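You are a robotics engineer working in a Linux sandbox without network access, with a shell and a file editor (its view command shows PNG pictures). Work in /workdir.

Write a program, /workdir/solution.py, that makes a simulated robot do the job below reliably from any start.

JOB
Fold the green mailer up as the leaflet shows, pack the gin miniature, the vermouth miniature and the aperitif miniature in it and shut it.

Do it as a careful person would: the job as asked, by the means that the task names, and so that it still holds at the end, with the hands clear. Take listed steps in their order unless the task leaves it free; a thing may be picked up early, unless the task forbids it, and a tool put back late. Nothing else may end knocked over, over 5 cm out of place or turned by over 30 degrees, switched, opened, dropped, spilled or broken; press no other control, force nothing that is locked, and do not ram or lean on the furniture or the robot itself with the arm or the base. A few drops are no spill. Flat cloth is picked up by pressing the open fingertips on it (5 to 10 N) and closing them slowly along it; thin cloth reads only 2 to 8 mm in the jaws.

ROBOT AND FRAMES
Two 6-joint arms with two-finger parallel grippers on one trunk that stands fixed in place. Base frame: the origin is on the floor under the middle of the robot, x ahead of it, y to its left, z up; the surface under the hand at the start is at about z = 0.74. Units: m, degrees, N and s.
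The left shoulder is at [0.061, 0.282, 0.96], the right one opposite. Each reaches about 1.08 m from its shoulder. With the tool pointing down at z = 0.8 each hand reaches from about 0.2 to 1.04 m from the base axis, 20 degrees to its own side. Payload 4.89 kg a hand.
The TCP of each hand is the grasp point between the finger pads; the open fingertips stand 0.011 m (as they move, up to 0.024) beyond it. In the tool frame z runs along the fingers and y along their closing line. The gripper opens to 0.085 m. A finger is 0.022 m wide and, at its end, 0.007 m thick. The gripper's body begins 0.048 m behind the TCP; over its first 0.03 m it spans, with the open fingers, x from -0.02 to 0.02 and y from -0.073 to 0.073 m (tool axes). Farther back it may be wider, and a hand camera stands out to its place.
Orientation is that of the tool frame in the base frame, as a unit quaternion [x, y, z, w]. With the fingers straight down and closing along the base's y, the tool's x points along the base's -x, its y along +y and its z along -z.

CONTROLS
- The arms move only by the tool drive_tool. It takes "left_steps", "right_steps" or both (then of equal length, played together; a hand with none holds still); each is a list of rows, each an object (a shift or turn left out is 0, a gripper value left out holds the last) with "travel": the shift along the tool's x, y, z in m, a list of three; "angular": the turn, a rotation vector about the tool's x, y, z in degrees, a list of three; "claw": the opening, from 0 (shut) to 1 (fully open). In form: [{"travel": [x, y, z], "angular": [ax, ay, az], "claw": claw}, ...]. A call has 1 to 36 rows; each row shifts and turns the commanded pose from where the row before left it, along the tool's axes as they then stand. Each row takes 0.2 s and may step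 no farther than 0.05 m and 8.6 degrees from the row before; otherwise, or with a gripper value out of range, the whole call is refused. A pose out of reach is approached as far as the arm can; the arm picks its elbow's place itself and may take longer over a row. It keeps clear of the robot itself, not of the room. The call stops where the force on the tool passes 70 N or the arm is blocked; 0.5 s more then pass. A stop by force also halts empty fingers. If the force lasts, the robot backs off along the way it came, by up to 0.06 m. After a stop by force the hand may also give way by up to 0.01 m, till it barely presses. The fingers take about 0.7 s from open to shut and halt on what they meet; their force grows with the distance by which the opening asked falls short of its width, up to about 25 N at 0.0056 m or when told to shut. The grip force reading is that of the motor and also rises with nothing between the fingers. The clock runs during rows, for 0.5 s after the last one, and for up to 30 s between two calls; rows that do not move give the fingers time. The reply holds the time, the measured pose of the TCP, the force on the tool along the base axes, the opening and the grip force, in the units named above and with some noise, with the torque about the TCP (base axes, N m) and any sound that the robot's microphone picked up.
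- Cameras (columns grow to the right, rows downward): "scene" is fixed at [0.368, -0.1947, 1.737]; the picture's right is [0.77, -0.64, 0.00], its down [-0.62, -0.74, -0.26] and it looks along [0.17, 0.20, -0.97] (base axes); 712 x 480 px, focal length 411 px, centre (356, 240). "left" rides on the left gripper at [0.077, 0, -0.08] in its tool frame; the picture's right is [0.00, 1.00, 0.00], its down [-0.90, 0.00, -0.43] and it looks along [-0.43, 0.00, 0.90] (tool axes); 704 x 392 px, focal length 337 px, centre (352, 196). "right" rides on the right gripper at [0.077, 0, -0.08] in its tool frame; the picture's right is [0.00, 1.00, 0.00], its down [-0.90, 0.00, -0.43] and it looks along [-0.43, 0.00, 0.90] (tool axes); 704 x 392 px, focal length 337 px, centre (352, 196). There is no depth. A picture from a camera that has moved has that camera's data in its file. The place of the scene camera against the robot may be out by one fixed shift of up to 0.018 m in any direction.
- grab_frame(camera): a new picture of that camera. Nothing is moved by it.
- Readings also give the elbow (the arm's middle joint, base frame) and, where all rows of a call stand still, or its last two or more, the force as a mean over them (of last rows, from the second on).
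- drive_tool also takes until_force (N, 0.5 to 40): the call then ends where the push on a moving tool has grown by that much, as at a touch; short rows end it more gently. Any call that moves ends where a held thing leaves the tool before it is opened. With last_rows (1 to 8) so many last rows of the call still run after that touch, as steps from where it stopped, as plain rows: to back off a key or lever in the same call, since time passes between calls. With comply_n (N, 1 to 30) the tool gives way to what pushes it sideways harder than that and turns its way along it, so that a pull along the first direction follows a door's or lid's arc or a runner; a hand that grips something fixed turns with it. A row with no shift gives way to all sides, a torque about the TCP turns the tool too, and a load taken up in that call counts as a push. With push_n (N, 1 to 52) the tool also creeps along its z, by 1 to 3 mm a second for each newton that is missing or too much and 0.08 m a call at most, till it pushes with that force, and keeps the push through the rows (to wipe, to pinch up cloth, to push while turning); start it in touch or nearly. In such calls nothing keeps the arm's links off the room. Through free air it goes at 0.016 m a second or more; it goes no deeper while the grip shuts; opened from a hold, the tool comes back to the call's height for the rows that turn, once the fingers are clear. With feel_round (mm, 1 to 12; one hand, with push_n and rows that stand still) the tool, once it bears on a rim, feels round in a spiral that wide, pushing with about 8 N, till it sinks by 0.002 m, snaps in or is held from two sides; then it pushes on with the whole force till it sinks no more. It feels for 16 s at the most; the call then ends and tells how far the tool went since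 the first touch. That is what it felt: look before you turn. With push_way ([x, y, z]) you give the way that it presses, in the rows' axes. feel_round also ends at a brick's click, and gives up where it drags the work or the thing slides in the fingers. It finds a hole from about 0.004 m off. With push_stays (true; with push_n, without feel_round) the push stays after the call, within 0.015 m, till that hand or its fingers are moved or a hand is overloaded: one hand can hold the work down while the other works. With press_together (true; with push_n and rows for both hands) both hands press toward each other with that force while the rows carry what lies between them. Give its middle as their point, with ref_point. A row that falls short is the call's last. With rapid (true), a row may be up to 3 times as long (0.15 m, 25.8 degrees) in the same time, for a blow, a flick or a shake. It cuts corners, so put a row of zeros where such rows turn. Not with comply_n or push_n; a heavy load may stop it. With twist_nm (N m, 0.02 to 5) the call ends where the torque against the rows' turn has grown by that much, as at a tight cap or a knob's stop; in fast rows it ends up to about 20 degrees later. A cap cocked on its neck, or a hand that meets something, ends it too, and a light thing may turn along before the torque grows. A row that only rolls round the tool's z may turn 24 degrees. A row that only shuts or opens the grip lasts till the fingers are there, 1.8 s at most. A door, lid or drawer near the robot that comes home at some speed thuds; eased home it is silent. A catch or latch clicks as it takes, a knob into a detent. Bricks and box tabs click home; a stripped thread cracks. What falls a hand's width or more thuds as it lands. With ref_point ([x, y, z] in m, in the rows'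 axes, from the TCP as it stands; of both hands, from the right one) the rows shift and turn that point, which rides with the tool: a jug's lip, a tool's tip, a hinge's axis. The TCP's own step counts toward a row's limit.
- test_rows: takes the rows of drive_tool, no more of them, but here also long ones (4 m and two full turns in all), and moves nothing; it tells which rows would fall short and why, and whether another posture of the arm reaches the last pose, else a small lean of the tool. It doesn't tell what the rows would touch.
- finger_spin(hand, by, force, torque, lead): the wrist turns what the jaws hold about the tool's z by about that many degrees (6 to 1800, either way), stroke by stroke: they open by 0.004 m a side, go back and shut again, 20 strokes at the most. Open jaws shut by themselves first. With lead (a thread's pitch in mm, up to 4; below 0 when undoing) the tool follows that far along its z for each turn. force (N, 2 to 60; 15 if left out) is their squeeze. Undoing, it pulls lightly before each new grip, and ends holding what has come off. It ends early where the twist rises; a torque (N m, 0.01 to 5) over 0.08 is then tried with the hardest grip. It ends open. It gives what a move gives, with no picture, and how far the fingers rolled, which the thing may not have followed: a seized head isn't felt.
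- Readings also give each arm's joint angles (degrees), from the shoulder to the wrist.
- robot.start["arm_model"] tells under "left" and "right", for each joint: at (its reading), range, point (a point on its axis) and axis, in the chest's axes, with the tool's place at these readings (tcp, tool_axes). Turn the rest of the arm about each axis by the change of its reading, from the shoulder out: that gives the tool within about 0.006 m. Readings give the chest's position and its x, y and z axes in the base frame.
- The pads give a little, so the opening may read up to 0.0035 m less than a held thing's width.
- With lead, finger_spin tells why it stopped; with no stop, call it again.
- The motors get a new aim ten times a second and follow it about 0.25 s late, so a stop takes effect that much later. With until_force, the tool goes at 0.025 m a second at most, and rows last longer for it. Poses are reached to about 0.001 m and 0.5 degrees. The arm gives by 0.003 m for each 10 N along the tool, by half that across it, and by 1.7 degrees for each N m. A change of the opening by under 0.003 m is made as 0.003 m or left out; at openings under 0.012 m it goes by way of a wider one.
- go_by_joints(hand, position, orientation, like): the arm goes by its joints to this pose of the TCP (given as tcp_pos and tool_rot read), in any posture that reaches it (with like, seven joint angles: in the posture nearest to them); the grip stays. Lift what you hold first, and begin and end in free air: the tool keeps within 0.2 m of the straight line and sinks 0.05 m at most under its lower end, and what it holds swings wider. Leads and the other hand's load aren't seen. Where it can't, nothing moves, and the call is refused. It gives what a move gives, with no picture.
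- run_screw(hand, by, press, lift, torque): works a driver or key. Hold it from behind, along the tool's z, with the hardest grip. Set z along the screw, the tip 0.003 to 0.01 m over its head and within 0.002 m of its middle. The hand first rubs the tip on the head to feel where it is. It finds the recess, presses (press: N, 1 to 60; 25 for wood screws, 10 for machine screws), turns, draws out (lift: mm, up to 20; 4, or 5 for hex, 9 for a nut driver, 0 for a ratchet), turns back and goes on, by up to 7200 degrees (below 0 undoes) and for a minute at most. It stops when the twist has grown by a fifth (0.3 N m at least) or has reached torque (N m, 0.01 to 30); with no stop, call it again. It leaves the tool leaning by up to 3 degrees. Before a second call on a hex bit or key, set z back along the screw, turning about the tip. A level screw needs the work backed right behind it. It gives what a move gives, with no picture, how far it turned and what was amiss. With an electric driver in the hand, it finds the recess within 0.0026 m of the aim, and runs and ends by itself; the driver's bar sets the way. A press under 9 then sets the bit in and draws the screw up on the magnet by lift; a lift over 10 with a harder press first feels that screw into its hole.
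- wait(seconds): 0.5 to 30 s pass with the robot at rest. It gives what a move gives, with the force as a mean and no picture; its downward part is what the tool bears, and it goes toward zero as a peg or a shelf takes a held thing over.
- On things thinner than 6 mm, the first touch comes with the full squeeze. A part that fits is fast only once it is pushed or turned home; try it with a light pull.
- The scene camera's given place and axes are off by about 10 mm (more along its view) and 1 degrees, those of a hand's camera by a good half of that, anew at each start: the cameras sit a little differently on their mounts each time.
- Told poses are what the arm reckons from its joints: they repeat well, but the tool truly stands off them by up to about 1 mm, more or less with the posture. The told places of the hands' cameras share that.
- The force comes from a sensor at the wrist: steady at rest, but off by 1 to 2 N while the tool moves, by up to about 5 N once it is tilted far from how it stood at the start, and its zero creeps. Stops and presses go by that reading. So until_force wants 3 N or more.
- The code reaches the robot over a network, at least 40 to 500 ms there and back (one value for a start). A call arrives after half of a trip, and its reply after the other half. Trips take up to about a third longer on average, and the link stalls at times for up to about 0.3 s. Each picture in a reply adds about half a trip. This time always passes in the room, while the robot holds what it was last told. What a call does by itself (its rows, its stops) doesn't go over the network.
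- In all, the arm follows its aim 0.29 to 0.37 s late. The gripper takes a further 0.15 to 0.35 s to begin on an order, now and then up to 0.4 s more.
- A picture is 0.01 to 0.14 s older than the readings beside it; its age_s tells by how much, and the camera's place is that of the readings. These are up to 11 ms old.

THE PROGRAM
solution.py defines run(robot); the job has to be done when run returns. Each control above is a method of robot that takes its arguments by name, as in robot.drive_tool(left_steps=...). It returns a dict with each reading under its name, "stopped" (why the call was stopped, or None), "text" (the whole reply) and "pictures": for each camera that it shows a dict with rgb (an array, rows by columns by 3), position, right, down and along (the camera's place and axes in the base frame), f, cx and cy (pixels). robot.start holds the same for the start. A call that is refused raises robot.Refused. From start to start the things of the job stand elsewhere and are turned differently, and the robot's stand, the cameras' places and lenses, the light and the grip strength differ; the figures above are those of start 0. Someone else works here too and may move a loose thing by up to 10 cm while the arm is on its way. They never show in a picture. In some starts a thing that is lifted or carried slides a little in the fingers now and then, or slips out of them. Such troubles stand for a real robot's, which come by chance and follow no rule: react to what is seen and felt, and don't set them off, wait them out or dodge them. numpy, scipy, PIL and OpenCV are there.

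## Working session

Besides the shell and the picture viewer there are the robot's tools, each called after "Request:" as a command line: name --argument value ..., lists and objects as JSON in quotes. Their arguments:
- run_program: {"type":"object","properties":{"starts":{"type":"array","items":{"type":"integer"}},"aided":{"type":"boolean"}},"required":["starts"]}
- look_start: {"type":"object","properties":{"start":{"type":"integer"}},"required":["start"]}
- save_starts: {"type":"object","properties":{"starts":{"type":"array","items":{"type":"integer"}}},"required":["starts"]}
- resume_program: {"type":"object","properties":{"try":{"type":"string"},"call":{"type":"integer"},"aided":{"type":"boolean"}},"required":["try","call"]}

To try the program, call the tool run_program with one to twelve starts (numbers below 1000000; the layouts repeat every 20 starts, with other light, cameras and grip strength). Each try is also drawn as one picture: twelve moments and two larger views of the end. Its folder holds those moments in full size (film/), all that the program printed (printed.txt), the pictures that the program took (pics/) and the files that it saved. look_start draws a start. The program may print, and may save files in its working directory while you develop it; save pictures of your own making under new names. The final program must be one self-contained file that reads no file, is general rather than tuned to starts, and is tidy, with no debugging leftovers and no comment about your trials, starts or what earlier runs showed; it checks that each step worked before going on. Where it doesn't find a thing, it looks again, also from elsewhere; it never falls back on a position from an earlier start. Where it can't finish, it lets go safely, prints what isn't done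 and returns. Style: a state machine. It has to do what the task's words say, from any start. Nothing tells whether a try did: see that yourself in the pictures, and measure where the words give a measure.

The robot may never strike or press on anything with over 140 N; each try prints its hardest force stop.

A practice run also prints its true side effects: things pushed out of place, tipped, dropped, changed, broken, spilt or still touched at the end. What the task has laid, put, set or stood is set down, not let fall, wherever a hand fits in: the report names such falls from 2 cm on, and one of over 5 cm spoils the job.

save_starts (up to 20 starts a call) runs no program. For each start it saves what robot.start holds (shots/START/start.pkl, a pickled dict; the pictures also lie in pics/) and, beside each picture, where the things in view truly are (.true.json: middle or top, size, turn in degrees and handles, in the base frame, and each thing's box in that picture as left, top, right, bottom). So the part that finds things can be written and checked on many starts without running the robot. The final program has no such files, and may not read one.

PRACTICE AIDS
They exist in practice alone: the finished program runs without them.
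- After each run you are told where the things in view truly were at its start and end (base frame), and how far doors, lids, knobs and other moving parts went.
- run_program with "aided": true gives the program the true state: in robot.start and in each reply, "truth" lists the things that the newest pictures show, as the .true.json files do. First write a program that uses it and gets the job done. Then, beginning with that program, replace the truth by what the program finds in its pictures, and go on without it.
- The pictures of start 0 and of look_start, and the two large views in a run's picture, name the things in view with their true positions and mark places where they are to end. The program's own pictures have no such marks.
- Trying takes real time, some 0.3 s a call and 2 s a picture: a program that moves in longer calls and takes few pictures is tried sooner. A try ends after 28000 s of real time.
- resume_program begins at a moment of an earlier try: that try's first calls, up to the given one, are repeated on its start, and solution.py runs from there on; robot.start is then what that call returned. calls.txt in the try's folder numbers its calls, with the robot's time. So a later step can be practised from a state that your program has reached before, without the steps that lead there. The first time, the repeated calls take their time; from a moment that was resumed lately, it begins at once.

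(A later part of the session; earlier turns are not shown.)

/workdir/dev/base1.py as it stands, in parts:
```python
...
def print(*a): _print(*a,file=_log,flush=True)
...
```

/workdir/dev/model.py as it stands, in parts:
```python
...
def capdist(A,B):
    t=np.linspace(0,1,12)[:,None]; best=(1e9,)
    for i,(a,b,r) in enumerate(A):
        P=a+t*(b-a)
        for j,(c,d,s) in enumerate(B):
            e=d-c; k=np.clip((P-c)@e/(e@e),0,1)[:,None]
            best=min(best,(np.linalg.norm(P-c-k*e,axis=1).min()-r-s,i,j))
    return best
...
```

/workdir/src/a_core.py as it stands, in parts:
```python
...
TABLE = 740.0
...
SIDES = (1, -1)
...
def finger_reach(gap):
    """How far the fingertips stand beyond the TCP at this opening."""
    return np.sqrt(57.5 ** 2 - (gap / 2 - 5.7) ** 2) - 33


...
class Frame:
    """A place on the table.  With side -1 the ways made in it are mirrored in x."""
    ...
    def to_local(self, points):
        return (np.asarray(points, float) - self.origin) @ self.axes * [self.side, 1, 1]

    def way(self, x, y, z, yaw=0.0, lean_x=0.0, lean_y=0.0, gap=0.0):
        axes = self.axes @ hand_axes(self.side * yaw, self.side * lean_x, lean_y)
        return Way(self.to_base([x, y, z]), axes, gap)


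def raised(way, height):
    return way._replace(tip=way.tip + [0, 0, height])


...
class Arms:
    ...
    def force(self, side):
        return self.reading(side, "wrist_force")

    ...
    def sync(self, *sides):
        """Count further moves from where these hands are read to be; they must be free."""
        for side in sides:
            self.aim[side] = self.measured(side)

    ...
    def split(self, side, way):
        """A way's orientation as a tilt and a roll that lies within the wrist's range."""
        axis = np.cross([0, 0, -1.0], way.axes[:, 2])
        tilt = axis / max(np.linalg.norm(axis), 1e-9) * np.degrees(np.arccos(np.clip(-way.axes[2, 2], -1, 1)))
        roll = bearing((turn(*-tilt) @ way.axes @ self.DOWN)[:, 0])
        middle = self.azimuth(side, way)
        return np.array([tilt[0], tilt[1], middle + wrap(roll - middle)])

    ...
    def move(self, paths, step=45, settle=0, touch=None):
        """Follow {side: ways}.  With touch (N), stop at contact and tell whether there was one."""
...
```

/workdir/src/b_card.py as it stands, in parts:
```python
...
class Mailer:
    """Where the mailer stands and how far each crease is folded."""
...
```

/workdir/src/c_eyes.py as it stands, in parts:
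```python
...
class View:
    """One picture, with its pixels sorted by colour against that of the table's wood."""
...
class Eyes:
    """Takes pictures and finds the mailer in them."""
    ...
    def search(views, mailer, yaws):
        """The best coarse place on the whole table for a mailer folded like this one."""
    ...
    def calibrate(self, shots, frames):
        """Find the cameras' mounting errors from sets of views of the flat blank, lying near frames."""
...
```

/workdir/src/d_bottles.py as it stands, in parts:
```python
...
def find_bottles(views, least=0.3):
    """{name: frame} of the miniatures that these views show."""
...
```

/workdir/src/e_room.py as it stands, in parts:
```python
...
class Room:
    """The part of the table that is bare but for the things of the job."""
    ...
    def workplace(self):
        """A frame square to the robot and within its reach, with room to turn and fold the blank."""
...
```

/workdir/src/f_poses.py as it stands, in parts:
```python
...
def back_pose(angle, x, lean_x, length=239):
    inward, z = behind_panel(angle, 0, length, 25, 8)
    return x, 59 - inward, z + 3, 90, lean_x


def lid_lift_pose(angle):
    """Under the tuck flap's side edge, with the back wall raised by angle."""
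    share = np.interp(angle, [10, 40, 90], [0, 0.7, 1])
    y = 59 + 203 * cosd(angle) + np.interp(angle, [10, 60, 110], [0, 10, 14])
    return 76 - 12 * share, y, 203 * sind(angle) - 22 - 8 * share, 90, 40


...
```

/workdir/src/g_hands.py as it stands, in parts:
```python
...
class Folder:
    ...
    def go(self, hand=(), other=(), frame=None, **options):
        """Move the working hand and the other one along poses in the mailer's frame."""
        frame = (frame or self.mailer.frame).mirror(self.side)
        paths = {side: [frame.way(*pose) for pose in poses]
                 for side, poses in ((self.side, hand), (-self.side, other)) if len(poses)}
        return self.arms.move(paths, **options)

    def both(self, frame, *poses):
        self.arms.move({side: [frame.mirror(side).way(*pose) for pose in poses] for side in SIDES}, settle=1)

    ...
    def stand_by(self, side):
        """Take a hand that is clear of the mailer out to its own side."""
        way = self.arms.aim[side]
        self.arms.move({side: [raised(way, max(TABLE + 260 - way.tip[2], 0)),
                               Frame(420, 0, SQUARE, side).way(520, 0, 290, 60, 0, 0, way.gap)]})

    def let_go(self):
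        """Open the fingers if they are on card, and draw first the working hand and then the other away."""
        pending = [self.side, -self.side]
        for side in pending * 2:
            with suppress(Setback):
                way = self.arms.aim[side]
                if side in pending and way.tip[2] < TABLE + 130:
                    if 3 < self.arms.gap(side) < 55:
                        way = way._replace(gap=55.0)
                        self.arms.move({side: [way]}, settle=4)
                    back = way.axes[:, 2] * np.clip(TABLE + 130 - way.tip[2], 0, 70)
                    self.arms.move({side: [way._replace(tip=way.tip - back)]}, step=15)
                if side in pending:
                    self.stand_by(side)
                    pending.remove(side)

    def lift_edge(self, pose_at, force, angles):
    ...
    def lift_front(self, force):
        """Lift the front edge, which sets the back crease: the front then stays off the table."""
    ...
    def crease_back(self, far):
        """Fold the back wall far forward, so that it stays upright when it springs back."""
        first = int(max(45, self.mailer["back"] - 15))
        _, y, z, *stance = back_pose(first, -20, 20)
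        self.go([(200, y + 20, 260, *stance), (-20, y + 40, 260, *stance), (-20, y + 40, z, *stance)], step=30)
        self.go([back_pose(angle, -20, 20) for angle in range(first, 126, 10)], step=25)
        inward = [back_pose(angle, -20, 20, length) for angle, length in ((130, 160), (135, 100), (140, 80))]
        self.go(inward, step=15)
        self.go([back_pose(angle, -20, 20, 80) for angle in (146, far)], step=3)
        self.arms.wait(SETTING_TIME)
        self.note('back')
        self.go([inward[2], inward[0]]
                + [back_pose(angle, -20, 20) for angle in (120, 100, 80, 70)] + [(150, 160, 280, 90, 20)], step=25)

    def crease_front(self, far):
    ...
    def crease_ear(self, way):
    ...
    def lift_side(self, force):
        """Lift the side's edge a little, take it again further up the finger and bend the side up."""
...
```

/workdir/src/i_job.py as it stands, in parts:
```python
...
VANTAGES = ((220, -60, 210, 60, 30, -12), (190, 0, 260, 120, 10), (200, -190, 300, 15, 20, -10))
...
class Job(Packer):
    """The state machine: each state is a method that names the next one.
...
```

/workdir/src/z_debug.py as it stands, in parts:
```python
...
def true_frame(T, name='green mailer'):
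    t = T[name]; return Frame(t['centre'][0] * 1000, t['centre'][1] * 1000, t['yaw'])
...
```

```bash
cd /workdir; cat src/x_dev.py src/z_debug.py dev/mk dev/LL dev/L; ls dev; ls runs | tail -30; cat dev/model.py
```

```text
import base64, zlib
class Spy:
    def __init__(s, robot): s.r = robot; s.T = {}; s.pics = {}; s.Refused = robot.Refused; s.start = robot.start; s.n = 0
    def __getattr__(s, name):
        def call(**k):
            r = getattr(s.r, name)(**k); s.T.update(truth_of(r)); s.n += 1
            if name == 'grab_frame': s.pics[k['camera']] = r['pictures'][k['camera']]
            return r
        return call
def freeze(v):
    if isinstance(v, Frame): return ('#F', *v.xy, v.yaw)
    if isinstance(v, Mailer): return ('#M', freeze(v.frame), v.angles)
    if isinstance(v, Room): return ('#R', v.__dict__)
    if type(v) is dict: return {k: freeze(x) for k, x in v.items()}
    if type(v) is tuple: return tuple(map(freeze, v))
    return v
def thaw(v):
    if type(v) is dict: return {k: thaw(x) for k, x in v.items()}
    if type(v) is tuple and v and isinstance(v[0], str):
        if v[0] == '#F': return Frame(*v[1:])
        if v[0] == '#M': return Mailer(thaw(v[1]), v[2])
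        if v[0] == '#R': r = Room.__new__(Room); r.__dict__ = v[1]; return r
    if type(v) is tuple: return tuple(map(thaw, v))
    return v
class Dev(Job):
    def __init__(s, robot):
        s.spy = Spy(robot); super().__init__(s.spy); s.sets = []; s.seen = {}; s.saved = {}; s.state = getattr(s, 'state', 'survey')
        if RESUME:
            d = thaw(pickle.loads(zlib.decompress(base64.b64decode(RESUME)))); s.eyes.errors, s.eyes.wood, n, *aim = d.pop('_'); s.spy.n += n; s.arms.aim.update({k: Way(*w) for a in aim for k, w in a.items()}); s.__dict__.update(d)
    def save(s):
        s.saved[s.spy.n] = zlib.compress(pickle.dumps(freeze({**{k: v for k, v in s.__dict__.items() if k not in ('spy', 'arms', 'eyes', 'sets', 'saved', 'robot', 'views')}, '_': (s.eyes.errors, s.eyes.wood, s.spy.n, {k: tuple(w) for k, w in s.arms.aim.items()})})))
        pickle.dump(s.saved, open('saved.pkl', 'wb'))
    def changes(s):
        A = true_angles(s.spy.T); D = {n: a for n, a in A.items() if abs(a - s.seen.get(n, 0)) > 1.5}; s.seen.update(D); return angles_text(D)
    def note(s, tag, force=0):
        F = s.mailer.frame.mirror(s.side); A = s.arms
        if force or not QUIET: log('  #%d %s' % (s.spy.n, tag), ' | '.join(f"{HAND[k][0]} {f3(F.to_local(A.measured(k).tip))} F {f3(A.force(k) @ F.axes * [s.side, 1, 1])}" + (f" w{A.gap(k):.0f}" if A.gap(k) > 1 else '') for k in (s.side, -s.side)), s.changes(), A.heard)
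    def dump(s, tag):
        s.sets.append({'tag': tag, 'n': s.spy.n, 'pics': dict(s.spy.pics), 'truth': dict(s.spy.T), 'errors': dict(s.eyes.errors), 'wood': s.eyes.wood, 'frame': (*s.mailer.frame.xy, s.mailer.frame.yaw), 'angles': s.mailer.angles, 'outcomes': s.outcomes, 'packed': list(s.packed)})
        pickle.dump(s.sets.pop(), open('sets.pkl', 'ab'))
    def shot(s, c, tag=''):
        s.k = getattr(s, 'k', 0) + 1; im = s.spy.grab_frame(camera=c)['pictures'][c]['rgb'][:, :, ::-1].copy()
        cv2.putText(im, f'{s.k} {tag}', (5, 20), 0, 0.6, (0, 255, 255), 2); cv2.imwrite(f's{s.k:02d}.png', im)
    def inbox(s):
        out = []
        for n in BOTTLES:
            t = s.spy.T.get(n + ' miniature')
            if t:
                p = s.mailer.frame.to_local(1000 * np.array(t['centre']))
                if abs(p[0]) < 120 and abs(p[1]) < 90: out.append('%s %.0f,%.0f,%.0f/%.0f' % (n[0], *p, wrap(t['yaw'] - s.mailer.frame.yaw)))
        return ' '.join(out)
    def confirm(s):
        s.eyes.look(); s.dump('confirm')
        F = true_frame(s.spy.T)
        if np.linalg.norm(F.xy - s.mailer.frame.xy) > 4: raise Setback('MAILER MOVED by %s' % f3(F.xy - s.mailer.frame.xy))
    def locate(s, views):
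        s.dump(s.stage)
        s.mailer = Mailer(true_frame(s.spy.T), true_angles(s.spy.T))
        log('#%d %s' % (s.spy.n, s.stage), '%.0f,%.0f,%.0f' % (*s.mailer.frame.xy, s.mailer.frame.yaw), s.changes(), s.arms.heard, s.inbox() if s.stage == 'pack' else '')
def run(robot):
    global print
    print = log
    J = Dev(robot)
    try:
        if 'experiment' in globals(): return experiment(J)
        while J.state != 'done':
            J.save()
            if J.state == 'recover': J.note('at', 1)
            if J.state in STAGES or J.state == 'clear': J.arms.heard = ''
            J.state = J.step(J.state)
    except Defeat as e: log('DEFEAT', e)
    except Exception as e: log('CRASH', repr(e), [(f.name, f.lineno) for f in traceback.extract_tb(e.__traceback__)])
    log('END', J.state, 't=%.0f' % J.arms.reply['clock'], dict(J.attempts) if J.state != 'done' else {k: v for k, v in J.attempts.items() if v > 1})


# ======================================================= development only
import pickle, time, traceback
_log = open("log.txt", "w")
def log(*a):
    _log.write(' '.join(map(str, a)) + '\n'); _log.flush()
def f3(v): return ','.join('%.1f' % x for x in v)
def truth_of(reply):
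    return {t['name']: t for t in reply.get('truth', [])}
def true_frame(T, name='green mailer'):
    t = T[name]; return Frame(t['centre'][0] * 1000, t['centre'][1] * 1000, t['yaw'])
TN = {'front wall': 'front', 'back wall': 'back', 'lid': 'lid', 'tuck flap': 'tuck'}
for _s, _n in ((1, 'right '), (-1, 'left ')):
    TN.update({_n + a: (b, _s) for a, b in (('front ear', 'front ear'), ('back ear', 'back ear'), ('lid wing', 'wing'), ('outer wall', 'outer'), ('wall top', 'top'), ('inner wall', 'inner'))})
def short(n): return n[0].upper() if isinstance(n, str) else ('r' if n[1] > 0 else 'l') + ''.join(w[0] for w in n[0].split()).upper()
def true_angles(T): return {TN[n[13:]]: t['now'] for n, t in T.items() if n[13:] in TN and 'now' in t}
def angles_text(A): return ' '.join('%s=%.0f' % (short(n), a) for n, a in sorted(A.items(), key=lambda k: short(k[0])))
#!/usr/bin/env python3
"""dev/mk [-e experiment.py] [-q] [run call]: build solution.py with the debug harness"""
import sys,glob,pickle,base64,ast,os
os.chdir('/workdir'); a=sys.argv[1:]; extra=''; quiet='-q' in a; a=[x for x in a if x!='-q']
if a[:1]==['-e']: extra=open(a[1]).read(); a=a[2:]
res=base64.b64encode(pickle.load(open(f'runs/{a[0]}/saved.pkl','rb'))[int(a[1])]).decode() if a else ''
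s=''.join(open(f).read() for f in sorted(glob.glob('src/[a-i]_*.py'))+['src/z_debug.py'])+f'RESUME={res!r}\nQUIET={quiet}\n'+open('src/x_dev.py').read()+extra
ast.parse(s); open('solution.py','w').write(s)
#!/bin/bash
# compact logs of the last batch
n=$(ls /workdir/runs | tail -1 | cut -c1-3); n=${1:-$n}
for d in /workdir/runs/${n}_*; do echo "== $(basename $d)"; grep -v '^  #' $d/log.txt | cut -c1-${2:-150}; done
#!/bin/bash
cut -c1-200 $(ls -d /workdir/runs/*|tail -1)/log.txt
L
LL
base0.py
base1.py
dry.py
geo.py
mk
model.py
mont.py
rect.py
st1.py
st1_ok.py
vt1.py
vt2.py
vt3.py
vt4.py
vt5.py
vt6.py
vt7.py
045_start0
046_start0
047_start13
048_start0
049_start0
050_start0
051_start0
052_start0
053_start0
054_start0
055_start0
056_start0
057_start0
058_start0
059_start0
060_start0
061_start0
062_start0
063_start0
064_start0
065_start1
065_start15
065_start2
065_start3
066_start1
066_start15
066_start2
066_start3
067_start15
068_start15
"""offline models: card, gripper, arm.  mm."""
import numpy as np, cv2
from scipy.spatial.transform import Rotation as Rot
def rect(x0,x1,y0,y1): return [(x0,y0),(x1,y0),(x1,y1),(x0,y1)]
PAN={'B':(None,None,None,rect(-93.4,93.4,-59,59)),
 'FW':('B',(0,-59),(0,-1),rect(-90,90,-124,-59)),
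 'BW':('B',(0,59),(0,1),rect(-90,90,59,124)),
 'L':('BW',(0,124),(0,1),rect(-82,82,124,238.7)),
 'TF':('L',(0,238.7),(0,1),[(-76.5,238.7),(76.5,238.7),(76.5,278),(70.6,292),(56.5,298),(-56.5,298),(-70.6,292),(-76.5,278)])}
for n,s in (('R',1),('L',-1)):
    m=lambda P:[(s*x,y) for x,y in P]
    ear=[(90,62),(141,62.5),(144.5,66.5),(144.5,107),(120,120),(90,122)]
    PAN[n+'FE']=('FW',(s*90,0),(s,0),m([(x,-y) for x,y in ear]))
    PAN[n+'BE']=('BW',(s*90,0),(s,0),m(ear))
    PAN[n+'OW']=('B',(s*93.4,0),(s,0),m(rect(93.4,158.4,-60.5,60.5)))
    PAN[n+'WT']=(n+'OW',(s*158.4,0),(s,0),m(rect(158.4,165,-57,57)))
    PAN[n+'IW']=(n+'WT',(s*165,0),(s,0),m([(165,-56.5),(228.5,-54),(228.5,54),(165,56.5)]))
    PAN[n+'LW']=('L',(s*82,0),(s,0),m([(82,127),(102,132),(117,144),(130,160),(137,175),(137,214),(125,230),(82,233)]))
def frames(A):
    F={}
    for n,(par,p,d,_) in PAN.items():
        if par is None: F[n]=(np.eye(3),np.array([0,0,1.5])); continue
        R0,t0=F[par]; p=np.array([*p,0.]); R=Rot.from_rotvec(np.cross([*d,0.],[0,0,1.])*np.radians(A.get(n,0))).as_matrix()
        F[n]=(R0@R,t0+R0@(p-R@p))
    return F
def polydist(P,q):
    P=np.array(P,float); a=P; b=np.roll(P,-1,0); e=b-a
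    w=q[:,None]-a; t=np.clip((w*e).sum(2)/(e*e).sum(1),0,1)
    d=np.linalg.norm(w-t[...,None]*e,axis=2).min(1)
    c=e[:,0]*w[...,1]-e[:,1]*w[...,0]
    return np.where((c>=0).all(1)|(c<=0).all(1),0,d)
def prism(P,x0,x1,h):
    P=np.array(P,float); out=[]
    xs=np.linspace(x0,x1,int((x1-x0)/h)+2)
    for a,b in zip(P,np.roll(P,-1,0)):
        for t in np.linspace(0,1,int(np.linalg.norm(b-a)/h)+2): out+=[(x,*(a+t*(b-a))) for x in xs]
    g=np.array([(y,z) for y in np.arange(P[:,0].min(),P[:,0].max(),h) for z in np.arange(P[:,1].min(),P[:,1].max(),h)])
    if len(g):
        g=g[polydist(P,g)==0]; out+=[(x,*v) for v in g for x in (x0,x1)]
    return np.array(out)
def bar(a,b,r):
    a=np.array(a,float); b=np.array(b,float); e=(b-a)/np.linalg.norm(b-a)*r; n=np.array([-e[1],e[0]])
    return [a-e,a-.7*e+.7*n,a+n,b+n,b+.7*e+.7*n,b+e,b+.7*e-.7*n,b-n,a-n,a-.7*e-.7*n]
_g={}
def grip(claw):
    """points in the tool frame with origin at the fingertip middle -> dict part: points"""
    k=round(claw,2)
    if k in _g: return _g[k]
    w=claw*42.7; J=np.array([w+7.5,-44.5]); S=np.array([13.2,J[1]-np.sqrt(57.5**2-(J[0]-13.2)**2)])
    a=np.arctan2(37,44)-np.arctan2(J[0]-S[0],J[1]-S[1]); D=S+[17.4,-6]; K=D+[31.5*np.cos(a)+3.7*np.sin(a),31.5*np.sin(a)-3.7*np.cos(a)]
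    C=J+[18,-6.5]
    one={'pad':prism(rect(w,w+7.3,-37.5,0),-11,11,2),'fol':prism([(w+6,-7),(w+13.5,-8),(w+30.5,-48),(w+28,-56),(w+2,-48)],-12.5,12.5,2.5),
         'link':np.vstack([prism(bar(S,J,6),-19.5,19.5,3),prism(bar(C,K,6),-7,7,3),prism(bar(K,D,7),-11,11,4)])}
    out={n:np.vstack([p,p*[1,-1,1]]) for n,p in one.items()}
    z0=S[1]+8; th=np.linspace(0,2*np.pi,60)
    out['body']=np.vstack([prism(rect(-38,38,z0-20,z0),-22,22,4)]+[np.c_[r*np.cos(th),r*1.05*np.sin(th),np.full(60,z)] for z,r in [(z0-5,30)]+[(z,38) for z in np.arange(z0-15,-230,-4)]])
    from_tcp=np.sqrt(57.5**2-(claw*42.6-5.7)**2)-33
    c=prism(rect(-21,21,-28,2),-16,16,4)@Rot.from_euler('y',-25.5,degrees=True).as_matrix().T+[77,0,-80-from_tcp]
    out['cam']=np.vstack([c,prism(rect(-12,12,-125-from_tcp,-110-from_tcp),35,80,4)])
    out['knob']=prism(rect(-25,25,-111-from_tcp,-69-from_tcp),-66,-30,4)
    _g[k]=out; return out
def clear(A,p,R,claw=0,lim=8):
    F=frames(A); res={}
    for part,P in grip(claw).items():
        W=P@R.T+p
        if W[:,2].min()<lim: res['table']=min(res.get('table',(99,'')),(round(W[:,2].min(),1),part))
        for n,(Rn,t) in F.items():
            q=(W-t)@Rn; q=q[abs(q[:,2])<lim+1.5]
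            if not len(q): continue
            d=polydist(PAN[n][3],q[:,:2]); z=abs(q[:,2])-1.5
            d=np.where(d>0,np.hypot(d,np.maximum(z,0)),z).min()
            if d<lim: res[n]=min(res.get(n,(99,'')),(round(d,1),part))
    return ' '.join(f'{n}:{v[0]}{v[1][0]}' for n,v in res.items())
def ik(hand,tcp,R):
    """base frame mm -> joints, capsules; None if out of reach"""
    M=np.diag([1,1 if hand=='right' else -1,1.]); p=M@tcp; zt=M@R[:,2]; xt=M@R[:,0]
    B=np.array([60,-420,960.]); W=p-242*zt-B
    q1=np.arctan2(W[1],W[0])-np.arcsin(134/np.hypot(*W[:2])); u=np.array([np.cos(q1),np.sin(q1),0]); v=np.array([-u[1],u[0],0]); z=np.array([0,0,1.])
    n=np.cross(v,zt); n/=np.linalg.norm(n); W2=W+100*n; a,h=W2@u,W2[2]; r=np.hypot(a,h)
    if r>816: return None
    q4=np.arccos((r*r-425**2-392**2)/(2*425*392)); q2=np.arctan2(a,h)-np.arctan2(392*np.sin(q4),425+392*np.cos(q4))
    q5=q2+q4+np.arctan2(-n[2],-n@u); q6=np.arccos(zt@v); q7=np.arctan2(np.cross(n,xt)@zt,n@xt)
    E=425*(np.sin(q2)*u+np.cos(q2)*z)
    caps=[(138*v,E+138*v,58),(E+190*v,E-30*v,60),(E+7*v,W2-127*v,45),(W2-160*v,W2,42),(W2+30*n,W,42),(W-30*zt,W+165*zt,42)]
    caps=[(M@(x+B),M@(y+B),rr) for x,y,rr in caps]
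    return np.degrees([q1,q2,q4,q5,q6,q7]),caps,r
def capdist(A,B):
    t=np.linspace(0,1,12)[:,None]; best=(1e9,)
    for i,(a,b,r) in enumerate(A):
        P=a+t*(b-a)
        for j,(c,d,s) in enumerate(B):
            e=d-c; k=np.clip((P-c)@e/(e@e),0,1)[:,None]
            best=min(best,(np.linalg.norm(P-c-k*e,axis=1).min()-r-s,i,j))
    return best
def draw(items,fn='v/a.png',sc=1.3):
    """items: list of (A,[(p,R,claw)..]); each drawn from the front, the side and above"""
    rows=[]
    for A,Gs in items:
        F=frames(A); row=[]
        for ax,org in (((0,2),(.5,.93)),((1,2),(.5,.93)),((0,1),(.5,.55))):
            im=np.full((340,460,3),255,np.uint8); f=lambda P:np.c_[460*org[0]+P[:,ax[0]]*sc*.8,340*org[1]-P[:,ax[1]]*sc*.8].astype(int)
            for p,R,c in Gs:
                for part,P in grip(c).items():
                    q=f(P@R.T+p); q=q[(q[:,0]>=0)&(q[:,0]<460)&(q[:,1]>=0)&(q[:,1]<340)]; im[q[:,1],q[:,0]]=(0,0,255) if part=='pad' else (140,140,140)
            for n,(Rn,t) in F.items(): cv2.polylines(im,[f(np.c_[PAN[n][3],np.zeros(len(PAN[n][3]))]@Rn.T+t)],True,(0,130,0),1,cv2.LINE_AA)
            row.append(im)
        rows.append(np.hstack(row))
    cv2.imwrite(fn,np.vstack(rows))
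from scipy.spatial import cKDTree
_c={}
def cloud(claw,sub=4):
    k=(round(claw,2),sub)
    if k not in _c:
        P=np.vstack(list(grip(claw).values())); _,i=np.unique(np.round(P/sub),axis=0,return_index=True); _c[k]=P[i]
    return _c[k]
def cl(F,p,R,claw=0,ignore=(),lim=25,skip=0):
    """least distance to the card (skip: mm of fingertip left out)"""
    P=cloud(claw); W=P[P[:,2]<=-skip]@R.T+p; best=(lim,'')
    for n,(Rn,t) in F.items():
        if n in ignore: continue
        q=(W-t)@Rn; Q=np.array(PAN[n][3]); q=q[(abs(q[:,2])<best[0]+1.5)&(q[:,:2]>Q.min(0)-best[0]).all(1)&(q[:,:2]<Q.max(0)+best[0]).all(1)]
        if not len(q): continue
        d=polydist(Q,q[:,:2]); z=abs(q[:,2])-1.5
        best=min(best,(round(float(np.where(d>0,np.hypot(d,np.maximum(z,0)),z).min()),1),n))
    return best
def tree(poses): return cKDTree(np.vstack([cloud(w[2] if len(w)>2 else 0,6)@w[1].T+w[0] for w in poses]))
def gg(T,p,R,claw=0): return round(float(min(40,T.query(cloud(claw,6)@R.T+p,distance_upper_bound=40)[0].min())),1)
```

```bash
cd /workdir; cat dev/dry.py; cat runs/068_start15/log.txt | cut -c1-220 | tail -40; ls runs/068_start15 runs/068_start15/film
```

```text
"""dry run of solution.py on a perfect robot: reach and arm/arm distance"""
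import sys,pickle,numpy as np
sys.path.insert(0,'/workdir/dev'); from model import *
from scipy.spatial import cKDTree
class Fake:
    class Refused(Exception): pass
    def __init__(s,x=551,y=15,yaw=-80):
        s.start=pickle.load(open('/workdir/shots/9/start.pkl','rb')); s.st=dict(s.start); s.n=0; s.t=0; s.claw={'left':1,'right':1}
        s.start['truth']=s.st['truth']=[{'name':'green mailer','centre':[x/1e3,y/1e3,.741],'yaw':yaw,'tilt':0}]
    def drive_tool(s,left_steps=None,right_steps=None,**k):
        s.n+=1; S={'left':left_steps,'right':right_steps}; N=len(left_steps or right_steps); worst=(1e9,); gg=(99,); msg=set(); s.t+=N*.2+.8
        for i in range(N):
            C={}; P={}
            for h,rows in S.items():
                p=np.array(s.st[h+'_tcp_pos']); R=Rot.from_quat(s.st[h+'_tool_rot'])
                if rows:
                    r=rows[i]; p=p+R.apply(r.get('travel',[0,0,0])); R=R*Rot.from_rotvec(r.get('angular',[0,0,0]),degrees=True)
                    s.st[h+'_tcp_pos']=p; s.st[h+'_tool_rot']=R.as_quat()
                if rows: s.claw[h]=r.get('claw',s.claw[h])
                c=s.claw[h]; P[h]=(p*1000+R.as_matrix()[:,2]*(np.sqrt(57.5**2-(c*42.6-5.7)**2)-33),R,c)
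                a=ik(h,p*1000,R.as_matrix())
                if a is None or a[2]>808: msg.add(h+' reach'); continue
                q=a[0]; C[h]=a[1]
                if abs(q[5])>165 or not 20<q[4]<160 or q[2]>160 or q[3]<-60: msg.add(h+' joint %s'%(np.round(q,-1),))
            if len(C)==2: worst=min(worst,capdist(C['left'],C['right'])+(i,))
            if np.linalg.norm(P['left'][0]-P['right'][0])<300:
                Q={h:{n:R.apply(v[::5])+p for n,v in grip(c).items()} for h,(p,R,c) in P.items()}
                T=cKDTree(np.vstack(list(Q['right'].values()))); names=sum([[n]*len(v) for n,v in Q['right'].items()],[])
                for n,v in Q['left'].items():
                    d,j=T.query(v,distance_upper_bound=20); m=d.argmin()
                    if d[m]<20: gg=min(gg,(round(d[m]),n,names[j[m]],i))
        if worst[0]<25 or msg or gg[0]<20: print('call',s.n,'arms %.0f links %d,%d row %d'%worst if len(worst)>1 else '',list(msg)[:3],gg)
        s.st['clock']=s.t
        return dict(s.st)
    def grab_frame(s,camera): s.n+=1; return {'pictures':s.start['pictures'],'truth':s.st['truth']}
    def wait(s,seconds): s.n+=1; return dict(s.st)
if __name__=='__main__':
    import os; os.makedirs('/tmp/dry',exist_ok=True); os.chdir('/tmp/dry'); sys.path.insert(0,'/workdir'); import solution
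    F=Fake(*map(float,sys.argv[1:])); solution.run(F); print('calls',F.n,'time %.0f'%F.t)
  #52 picked vermouth l 120.5,-291.4,44.9 F -0.6,0.1,-0.9 w44 | r -482.9,335.5,289.9 F -0.7,-0.5,0.5  
  #53 carried l 144.1,-335.7,45.0 F -0.1,-0.0,-0.9 w44 | r -482.9,335.6,289.9 F -0.6,-0.3,0.6  
  #55 down l 144.2,-335.3,8.3 F -0.1,-0.4,0.8 w44 | r -482.9,335.6,289.9 F -0.9,-0.3,0.7  
#61 place 725,-17,-156   
  #67 caged l 158.7,-70.7,-0.8 F 0.1,-0.4,0.3 | r -158.5,70.1,-0.0 F -0.8,0.3,0.1  
  #69 pushed l -81.3,-226.5,-0.0 F -0.2,-0.4,-0.1 | r -72.0,119.8,2.4 F -4.6,-2.2,6.9  
#74 place 732,1,-134   
  #80 caged l 158.5,-70.4,-0.9 F 0.1,-0.1,0.1 | r -157.5,70.8,0.1 F -0.1,0.2,0.2  
  #82 pushed l -8.9,-232.7,0.5 F 0.3,0.3,0.1 | r -129.7,91.7,2.4 F -2.0,-2.4,6.4  
#87 place 649,-5,-93   
  #93 caged l 158.6,-70.1,0.3 F 0.2,-0.4,0.1 | r -158.0,70.8,-0.0 F 0.1,0.4,-0.8  
  #94 pushed l 156.7,-98.6,0.1 F 0.8,-0.3,-0.2 | r -147.6,66.7,0.5 F -1.3,-0.3,-0.8  
#99 place 641,0,-90   
  #108 bear 0.5 missing 6.8 r 21.5,-134.7,-0.1 F 0.4,-1.1,0.1 | l 22.2,80.2,4.5 F -2.3,-2.0,19.9  
  #109 bear 3.0 missing 0.2 r 21.6,-134.5,-0.0 F 0.5,-8.7,1.5 | l 22.3,80.3,4.5 F -2.1,-1.3,19.3  
  #110 lifted 0.1 r 21.8,-131.6,22.4 F -0.2,0.0,-0.9 | l 22.3,80.4,4.5 F -2.0,-1.5,19.6  
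Setback while raising the front and back walls: the card's edge slipped off the finger
  #110 at r 21.8,-131.6,22.4 F -0.2,0.0,-0.9 | l 22.3,80.4,4.5 F -2.0,-1.5,19.6  
#118 walls 642,2,-90   
  #127 bear 0.5 missing 4.0 r 21.9,-135.3,-0.0 F -0.1,-2.4,-0.6 | l 22.9,80.1,4.6 F -2.1,-2.2,20.0  
  #128 bear 2.3 missing -1.3 r 22.0,-135.0,-0.0 F -0.4,-7.7,-0.4 | l 22.9,80.3,4.6 F -1.3,-1.2,19.2  
  #129 lifted 4.3 r 22.3,-133.5,21.3 F 0.2,-5.0,-1.4 | l 23.0,80.6,4.6 F -1.5,-0.6,19.4 B=6 F=2 
  #130 lifted 2.0 r 22.2,-98.5,109.7 F 0.2,-2.2,-1.6 | l 22.8,80.8,4.8 F -1.1,-0.4,19.7 B=34 F=6 
  #133 floor down r 22.0,-112.7,11.4 F -1.9,-3.9,-0.7 | l 1.2,1.2,7.2 F -1.8,-4.0,19.9 B=12 F=28 
  #135 front r 32.3,-135.7,80.0 F -2.1,-0.9,-0.5 | l 1.2,1.6,7.2 F -1.6,-2.2,19.3 F=46 
#144 walls 647,2,-88 B=37  
Setback while standing the walls upright: right hand out of reach, approached as far as the arm can: row 12 (row 12: joint 3 at its end (1 is at the shoulder); short by 0.028 m and 0.0 degrees)
  #151 at r 145.8,259.2,259.5 F -0.3,-0.5,-0.4 | l -147.1,0.9,7.1 F -1.9,-7.1,23.4  
#158 upright 647,4,-89   
Setback while standing the walls upright: right hand out of reach, approached as far as the arm can: row 12 (row 12: joint 3 at its end (1 is at the shoulder); short by 0.019 m and 0.0 degrees)
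  #165 at r 137.1,262.0,259.0 F -0.5,-0.9,0.0 | l -147.7,-0.5,6.7 F -1.4,-11.8,43.2 lT=2 
#172 upright 647,11,-89   
Setback while standing the walls upright: right hand out of reach, approached as far as the arm can: row 12 (row 12: joint 3 at its end (1 is at the shoulder); short by 0.028 m and 0.0 degrees)
  #179 at r 145.4,260.7,260.0 F -0.2,-1.1,-0.7 | l -149.4,3.3,6.2 F -2.3,-10.2,60.1  
#186 upright 644,23,-89 B=34 lT=0  
Setback while standing the walls upright: stopped in row 2 (left hand): the force on the tool passed its limit at 70 N (the readings are from after the stop); the commanded pose is now the measured one
  #191 at r 200.7,0.3,259.9 F -0.7,-0.4,0.2 | l -147.0,-3.2,7.7 F -3.3,-3.2,5.1  
#198 upright 644,23,-89   
DEFEAT could not stand the walls upright
END upright t=397 {'move the aperitif miniature out of the way': 1, 'move the gin miniature out of the way': 1, 'move the vermouth miniature out of the way': 1, 'lay the blank square': 3, 'raise the front and back walls'
runs/068_start15:
calls.txt
film
film.png
log.txt
pics
printed.txt
saved.pkl
sets.pkl
solution.py

runs/068_start15/film:
00_0s.png
01_33s.png
02_62s.png
03_84s.png
04_119s.png
05_153s.png
06_196s.png
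07_255s.png
08_326s.png
09_353s.png
10_378s.png
11_398s.png
```

View /workdir/start0/pics/000_scene.png

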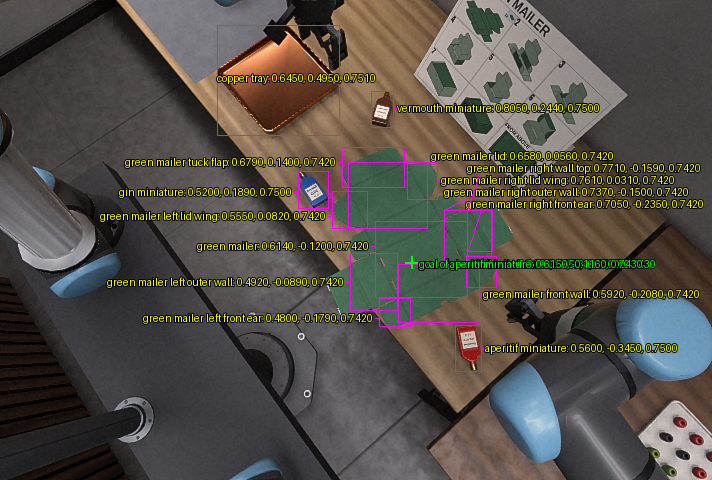

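```bash
cd /workdir; cat > dev/reach.py <<'EOF'
"""reach / arm-arm check of every folding move at several workplaces (perfect robot)"""
import sys,glob,numpy as np
sys.path.insert(0,'/workdir/dev'); import model as M
from scipy.spatial.transform import Rotation as Rot
G={}; exec(''.join(open(f).read() for f in sorted(glob.glob('/workdir/src/[a-i]_*.py'))),G); globals().update({k:v for k,v in G.items() if k[0]!='_'})
class Fake:
    def __init__(s):
        s.st={'text':'','stopped':None}
        for h,y in (('left',.3),('right',-.3)):
            s.st.update({h+'_tcp_pos':np.array([.6,y,1.05]),h+'_tool_rot':[0,1,0,0],h+'_gripper_width':.0852,h+'_wrist_force':np.zeros(3)})
        s.rec=[]; s.claw={'left':1,'right':1}
    def wait(s,seconds): return dict(s.st)
    def drive_tool(s,left_steps=None,right_steps=None,**k):
        S={'left':left_steps,'right':right_steps}
        for i in range(len(left_steps or right_steps)):
            C={}
            for h,rows in S.items():
                p=np.array(s.st[h+'_tcp_pos']); R=Rot.from_quat(s.st[h+'_tool_rot'])
                if rows:
                    r=rows[i]; p=p+R.apply(r.get('travel',[0,0,0])); R=R*Rot.from_rotvec(r.get('angular',[0,0,0]),degrees=True)
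                    s.st[h+'_tcp_pos']=p; s.st[h+'_tool_rot']=R.as_quat(); s.claw[h]=r.get('claw',s.claw[h])
                C[h]=(p*1000,R.as_matrix(),s.claw[h])
            s.rec.append(C)
        return dict(s.st)
def radius(h,p,R):
    Mm=np.diag([1,1 if h=='right' else -1,1.]); p=Mm@p; zt=Mm@R[:,2]; W=p-242*zt-[60,-420,960.]
    q1=np.arctan2(W[1],W[0])-np.arcsin(134/np.hypot(*W[:2])); u=np.array([np.cos(q1),np.sin(q1),0]); v=np.array([-u[1],u[0],0])
    n=np.cross(v,zt); n/=np.linalg.norm(n); W2=W+100*n; return np.hypot(W2@u,W2[2])
def check(x,y,yaw=-90,verbose=0):
    F=Fake(); J=Job(F); fr=Frame(x,y,yaw); J.goal=fr; J.mailer=Mailer(fr,{'back':35}); out=[]
    def lift_edge(pose_at,force,angles): J.go([pose_at(-6,2)]+[pose_at(3,a) for a in (0,3,7,*angles)],step=20); return 3
    J.lift_edge=lift_edge
    def vant(): J.both(Frame(max(x,500),y,-90),VANTAGES[0])
    seq=[('vant',1,vant)]
    for s in (1,-1): seq+=[('hold_back',s,J.hold_back),('lift_front',s,lambda:J.lift_front(7)),('raise_front',s,J.raise_front),('raise_back',s,J.raise_back),('vant',1,vant)]
    for s in SIDESUP: seq+=[('hold_side',s,J.hold_side),('crease_back',s,lambda:J.crease_back(153)),('crease_front',s,lambda:J.crease_front(154)),('leave_side',s,J.leave_side),('vant',1,vant)]
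    for s in (1,-1): seq+=[('hold_floor',s,J.hold_floor),('ear+',s,lambda:J.crease_ear(1)),('ear-',s,lambda:J.crease_ear(-1)),('leave',s,J.leave_floor),('vant',1,vant)]
    seq+=[('hold_floor',1,J.hold_floor),('square_back',1,J.square_back),('square_front',1,J.square_front),('leave',1,J.leave_floor),('vant',1,vant)]
    for s in (1,-1): seq+=[('hold_floor',s,J.hold_floor),('lift_side',s,lambda:J.lift_side(5)),('roll_side',s,J.roll_side),('press_side',s,J.press_side),('leave',s,J.leave_floor),('vant',1,vant)]
    for s in (1,-1): seq+=[('wing',s,J.crease_wing),('vant',1,vant)]
    seq+=[('lid',1,J.shut_lid),('vant',1,vant)]
    for name,s,f in seq:
        J.side=s; F.rec=[]; f(); msg=[]
        for h in ('right','left'):
            r=[radius(h,*C[h][:2]) for C in F.rec]; i=int(np.argmax(r))
            if r[i]>795: msg.append('%s r=%.0f at %s'%(h[0],r[i],np.round(fr.to_local(F.rec[i][h][0])).astype(int)))
            w=[(C[h][0]-242*C[h][1][:,2])[0] for C in F.rec]; i=int(np.argmin(w))
            if w[i]<215: msg.append('%s wrist x=%.0f at %s'%(h[0],w[i],np.round(fr.to_local(F.rec[i][h][0])).astype(int)))
        d=(1e9,)
        for C in F.rec[::2]:
            a,b=(M.ik(h,*C[h][:2]) for h in ('left','right'))
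            if a and b: d=min(d,M.capdist(a[1],b[1]))
        if d[0]<20: msg.append('arms %.0f links %d,%d'%d)
        if msg: print('  ',name,s,'; '.join(msg))
SIDESUP=(1,)
if __name__=='__main__':
    for a in sys.argv[1:]: print(a); check(*map(float,a.split(',')))
EOF
python3 dev/reach.py 647,2,-88 655,60 655,-60 455,0 455,80 455,-80; python3 - <<'EOF'
import sys; sys.path.insert(0,'/workdir/dev')
from reach import *
for F,p in ((Frame(647,2,-88),(145.8,259.2,259.5)),(Frame(647,4,-89),(137.1,262,259))):
    w=F.way(*p,90,20); print(radius('right',w.tip-w.axes[:,2]*finger_reach(0),w.axes))
EOF
```

```text
647,2,-88
   crease_back 1 r r=876 at [-12 277 283]
655,60
   crease_back 1 r r=899 at [-12 277 283]
655,-60
   crease_back 1 r r=857 at [-12 277 283]
   lid 1 l r=804 at [-24 104 293]
455,0
   raise_front 1 r wrist x=152 at [  22 -164   32]
   raise_back 1 r wrist x=186 at [  47 -141  106]
   raise_front -1 l wrist x=152 at [ -22 -164   32]
   raise_back -1 l wrist x=186 at [ -47 -141  106]
   crease_front 1 r wrist x=164 at [ -22 -154   90]
   lid 1 r wrist x=180 at [  46 -125   68]
455,80
   raise_front 1 r wrist x=152 at [  22 -164   32]
   raise_back 1 r wrist x=186 at [  47 -141  106]
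   raise_front -1 l wrist x=152 at [ -22 -164   32]
   raise_back -1 l wrist x=186 at [ -47 -141  106]
   crease_front 1 r wrist x=164 at [ -22 -154   90]
   lid 1 r wrist x=180 at [  46 -125   68]
455,-80
   raise_front 1 r wrist x=152 at [  22 -164   32]
   raise_back 1 r wrist x=186 at [  47 -141  106]
   raise_front -1 l wrist x=152 at [ -22 -164   32]
   raise_back -1 l wrist x=186 at [ -47 -141  106]
   crease_front 1 r wrist x=164 at [ -22 -154   90]
   lid 1 r wrist x=180 at [  46 -125   68]
818.3303693568921
817.8990976405056
```

```bash
cd /workdir; cat dev/vt6.py; ls runs | head -50 | tr '\n' ' '
```

```text
import sys; sys.path.insert(0,'/workdir/dev')
from vt1 import *
import glob
ims=[]
for f in sorted(glob.glob('/workdir/runs/0[34][19]_start*/sets.pkl')):
    s=int(f.split('start')[1].split('/')[0]); S=pickle.load(open(f,'rb'))[:3]; E=Eyes(None); t=time.time()
    shots=[[View(c,p,E.wood) for c,p in x['pics'].items()] for x in S]; T={}
    for x in S: T.update(x['truth'])
    m=E.search(shots[0][:1],Mailer(Frame(600,0,0)),range(-180,180,4)); m,share=E.calibrate(shots,[m.frame]*3)
    B=find_bottles([v for vs in shots for v in vs]); R=Room([v for vs in shots for v in vs],m,B); G=R.workplace(); P=true_frame(T)
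    print(s,'front',R.front,'goal',G.xy,'foot',GRID[...,0][~R.bare&(GRID[...,0]>650)&(abs(GRID[...,1]-G.xy[1])<80)].min()-G.xy[0],end=' | ')
    im=np.dstack([from_above(shots[0][0],shots[0][0].rgb[...,k]) for k in (2,1,0)]); im[~R.bare]*=0.45; im[~R.bare,0]+=50
    sweep=paint([p for fr in slide_and_turn(m.frame,G,wrap(G.yaw-m.frame.yaw)) for p in placed(fr,OUTLINES.values())]); keep=cv2.dilate(sweep,np.ones((7,7)))|paint(placed(G,WORK_ZONE))
    im[cv2.morphologyEx(keep,cv2.MORPH_GRADIENT,np.ones((2,2)))>0]=(0,255,255)
    for n,b in list(B.items()):
        if (footprint(b,5)&keep).any():
            side=1 if b.xy[1]<m.frame.xy[1] else -1
            p=R.parking(side,b.xy,keep,[o for k,o in B.items() if k!=n])
            if p is None: print('   no parking',n); continue
            B[n]=Frame(*p,90); im[footprint(B[n],0)>0]={'gin':(255,0,0),'vermouth':(0,60,120),'aperitif':(0,0,255)}[n]
    im=np.clip(im[::-1,::-1][20:245],0,255).astype(np.uint8).copy(); cv2.putText(im,str(s),(4,20),0,.7,(0,255,255),2); ims.append(im)
while len(ims)%4: ims.append(0*ims[0])
cv2.imwrite('/workdir/v/a.jpg',np.vstack([np.hstack(ims[k:k+4]) for k in range(0,len(ims),4)]))
002_start0 003_start9 004_start9 005_start9 006_start9 007_start9 008_start9 009_start9 010_start9 011_start9 012_start9 013_start9 014_start9 015_start9 016_start9 017_start9 018_start9 019_start9 020_start9 021_start9 022_start9 023_start9 024_start9 025_start9 026_start9 027_start9 028_start9 029_start9 030_start9 031_start9 032_start9 033_start9 034_start9 035_start9 036_start9 037_start9 038_start9 039_start0 039_start1 039_start13 039_start14 039_start15 039_start19 039_start5 039_start6 040_start19 041_start1 041_start10 041_start11 041_start12 
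```

```bash
cd /workdir; cat dev/vt1.py | head -20; cat > dev/vt6.py <<'EOF'
import sys; sys.path.insert(0,'/workdir/dev')
from vt1 import *
import glob
for f in sorted(glob.glob('/workdir/runs/0[34][19]_start*/sets.pkl'),key=lambda f:int(f.split('start')[1].split('/')[0])):
    s=int(f.split('start')[1].split('/')[0]); S=pickle.load(open(f,'rb'))[:3]; E=Eyes(None); t=time.time()
    shots=[[View(c,p,E.wood) for c,p in x['pics'].items()] for x in S]; T={}
    for x in S: T.update(x['truth'])
    m=E.search(shots[0][:1],Mailer(Frame(600,0,0)),range(-180,180,4)); m,share=E.calibrate(shots,[m.frame]*3)
    B=find_bottles([v for vs in shots for v in vs]); R=Room([vs[0] for vs in shots],m,B); G=R.workplace(); P=true_frame(T)
    print(s,'front',R.front,'goal',G.xy,'start %.0f %.0f %.0f'%(*P.xy,P.yaw),'share %.2f'%share, len(B))
EOF
python3 dev/vt6.py
```

```text
import sys,pickle,time,numpy as np,os
os.makedirs('/tmp/dry',exist_ok=True); os.chdir('/tmp/dry')
exec(''.join(open('/workdir/src/'+f).read() for f in ('a_core.py','b_card.py','c_eyes.py','d_bottles.py','e_room.py','z_debug.py')))
np.set_printoptions(precision=2,suppress=True,linewidth=200)
def overlay(view,mailer,reach=4):
    im=np.clip(view.rgb[:,:,::-1]*1.3,0,255).astype(np.uint8).copy()
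    for n,o in OUTLINES.items(): cv2.polylines(im,[np.int32(np.round(8*np.clip(view.project(mailer.on_face(n,o,view.eye)),-3000,3000)))],True,(255,255,0),1,cv2.LINE_AA,3)
    for n,(p,nn,px) in view.edges(mailer,reach).items():
        for q in px: cv2.circle(im,(int(round(q[0])),int(round(q[1]))),1,(0,0,255),-1)
    return im
if __name__=='__main__':
  for s in (0,5,14):
    S=pickle.load(open(f'/workdir/runs/039_start{s}/sets.pkl','rb')); E=Eyes(None)
    shots=[[View(c,p,E.wood) for c,p in x['pics'].items()] for x in S[:3]]
    T=true_frame(S[0]['truth']); t=time.time()
    m=E.search(shots[0][:1],Mailer(Frame(600,0,0)),range(-180,180,4)); t1=time.time()
    print(s,'coarse',m.frame.xy-T.xy,wrap(m.frame.yaw-T.yaw),'%.1fs'%(t1-t))
    for sub in ((0,1,2),(0,1),(0,2)):
        E.errors={c:np.zeros(6) for c in E.errors}; t1=time.time()
        m2,share=E.calibrate([shots[i] for i in sub],[m.frame]*len(sub))
0 front 444.0 goal [592.   0.] start 614 -120 -14 share 1.00 3
1 front 296.0 goal [456.   0.] start 494 161 -133 share 1.00 3
2 front 296.0 goal [476.   0.] start 417 79 -77 share 1.00 3
3 front 392.0 goal [548.   0.] start 505 -21 -110 share 1.00 3
4 front 344.0 goal [492.   0.] start 572 37 39 share 1.00 3
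5 front 396.0 goal [552.   0.] start 582 4 -102 share 1.00 3
6 front 296.0 goal [456.   0.] start 376 90 -92 share 0.98 3
10 front 396.0 goal [548.   0.] start 580 90 -96 share 1.00 3
11 front 396.0 goal [548.   0.] start 548 110 -161 share 1.00 3
12 front 344.0 goal [528.   0.] start 477 23 -103 share 0.98 3
13 front 448.0 goal [596.   0.] start 745 -91 83 share 1.00 3
14 front 444.0 goal [592.   0.] start 608 -110 -99 share 1.00 3
15 front 488.8 goal [640.   0.] start 725 -17 -156 share 1.00 3
16 front 344.0 goal [504.   0.] start 505 68 -112 share 1.00 3
19 front 344.0 goal [508.  32.] start 513 140 -64 share 0.99 3
```

```bash
cd /workdir; python3 - <<'EOF'
import re
p='src/g_hands.py'; s=open(p).read()
s=s.replace('''                    back = way.axes[:, 2] * np.clip(TABLE + 130 - way.tip[2], 0, 70)
                    self.arms.move({side: [way._replace(tip=way.tip - back)]}, step=15)
                if side in pending:
                    self.stand_by(side)
                    pending.remove(side)
''','''                    way = raised(way, np.clip(self.arms.force(side)[2] / 2, 0, 15))
                    back = way.axes[:, 2] * np.clip(TABLE + 130 - way.tip[2], 0, 70)
                    self.arms.move({side: [way, way._replace(tip=way.tip - back)]}, step=15)
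                if side in pending:
                    self.stand_by(side)
                    pending.remove(side)
        self.arms.wait(0.5)
        self.arms.sync(*SIDES)
''')
old=s[s.index('        first = int(max(45, self.mailer["back"] - 15))'):s.index('        inward = [back_pose(angle, -20, 20, length)')]
s=s.replace(old,'''        first = np.clip(self.mailer["back"] - 7, 15, 75)
        _, y, z, *stance = lid_lift_pose(first)
        self.go([(200, y, z + 60, *stance), (140, y + 8, z + 15, *stance)])
        self.go([lid_lift_pose(angle) for angle in np.linspace(first, 92, 8)], step=20)
        self.go([back_pose(96, 50, 35)] + [back_pose(angle, -20, 20) for angle in (105, 115, 125)], step=25)
''')
open(p,'w').write(s)
EOF
python3 dev/reach.py 655,0 655,60; dev/mk -q
```

```text
655,0
655,60
```

Request:
run_program --starts '[15]' --aided true

```text
start 15: the program ran to its end; ended at 1119 s after 536 calls; force stops 0; side effects: none; picture: runs/069_start15/film.png
truly, at the start (base frame, m): green mailer middle [0.725, -0.017, 0.742], turned -156.0 degrees; gin miniature middle [0.521, 0.192, 0.75], turned 178.0 degrees; green mailer inside top [0.726, -0.02, 0.743], turned -156.0 degrees; vermouth miniature middle [0.711, 0.308, 0.75], turned 38.0 degrees; aperitif miniature middle [0.585, -0.199, 0.75], turned 53.0 degrees; green mailer right inner wall middle [0.544, -0.096, 0.742], turned to 0.1 degrees (shut 90.0, open 0.0); green mailer right wall top middle [0.576, -0.082, 0.742], turned to 0.1 degrees (shut 90.0, open 0.0); green mailer right outer wall middle [0.609, -0.067, 0.742], turned to 0.2 degrees (shut 90.0, open 0.0); green mailer right back ear middle [0.654, -0.146, 0.742], turned to -0.0 degrees (shut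 90.0, open 0.0); green mailer right front ear middle [0.582, 0.019, 0.742], turned to -0.0 degrees (shut 90.0, open 0.0); green mailer right lid wing middle [0.7, -0.226, 0.742], turned to 0.0 degrees (shut 90.0, open 0.0); green mailer back wall middle [0.761, -0.101, 0.742], turned to -0.0 degrees (shut 90.0, open 0.0); green mailer front wall middle [0.688, 0.067, 0.742], turned to 0.0 degrees (shut 90.0, open 0.0); green mailer lid middle [0.797, -0.183, 0.742], turned to 0.0 degrees (shut 90.0, open 0.0); copper tray middle [0.695, 0.545, 0.751], turned -90.0 degrees; green mailer tuck flap middle [0.832, -0.262, 0.742], turned to 0.0 degrees (shut 90.0, open 0.0)
truly, at the end (base frame, m): green mailer left wall top middle [0.65, 0.09, 0.807], turned to 89.4 degrees (shut 90.0, open 0.0); green mailer right wall top middle [0.655, -0.09, 0.806], turned to 91.7 degrees (shut 90.0, open 0.0); green mailer right outer wall middle [0.656, -0.094, 0.774], turned to 89.6 degrees (shut 90.0, open 0.0); green mailer left outer wall middle [0.65, 0.093, 0.774], turned to 89.6 degrees (shut 90.0, open 0.0); green mailer right lid wing middle [0.656, -0.082, 0.78], turned to 90.8 degrees (shut 90.0, open 0.0); green mailer left lid wing middle [0.651, 0.081, 0.78], turned to 90.9 degrees (shut 90.0, open 0.0); green mailer right inner wall middle [0.655, -0.087, 0.774], turned to 87.7 degrees (shut 90.0, open 0.0); green mailer left inner wall middle [0.65, 0.086, 0.775], turned to 90.0 degrees (shut 90.0, open 0.0); green mailer lid middle [0.653, 0.0, 0.804], turned to 91.5 degrees (shut 90.0, open 0.0); green mailer front wall middle [0.594, -0.002, 0.774], turned to 89.5 degrees (shut 90.0, open 0.0); green mailer tuck flap middle [0.597, -0.002, 0.773], turned to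 88.1 degrees (shut 90.0, open 0.0); green mailer back wall middle [0.711, 0.002, 0.774], turned to 90.8 degrees (shut 90.0, open 0.0); copper tray middle [0.695, 0.545, 0.751], turned -90.0 degrees
truly, parts that move: green mailer right inner wall turns from 90 (shut) to 0 (open) degrees: 0.1 at the start, 0 to 109.4 on the way, 87.7 at the end; green mailer right wall top turns from 90 (shut) to 0 (open) degrees: 0.1 at the start, 0 to 97.6 on the way, 91.7 at the end; green mailer right outer wall turns from 90 (shut) to 0 (open) degrees: 0.2 at the start, -0 to 90.3 on the way, 89.6 at the end; green mailer right back ear turns from 90 (shut) to 0 (open) degrees: -0 at the start, -22.9 to 157.9 on the way, 89.5 at the end; green mailer right front ear turns from 90 (shut) to 0 (open) degrees: -0 at the start, -21.7 to 162.2 on the way, 89.5 at the end; green mailer right lid wing turns from 90 (shut) to 0 (open) degrees: 0 at the start, 0 to 172 on the way, 90.8 at the end; green mailer back wall turns from 90 (shut) to 0 (open) degrees: -0 at the start, -0 to 146 on the way, 90.8 at the end; green mailer front wall turns from 90 (shut) to 0 (open) degrees: 0 at the start, -0.2 to 145.8 on the way, 89.5 at the end
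```

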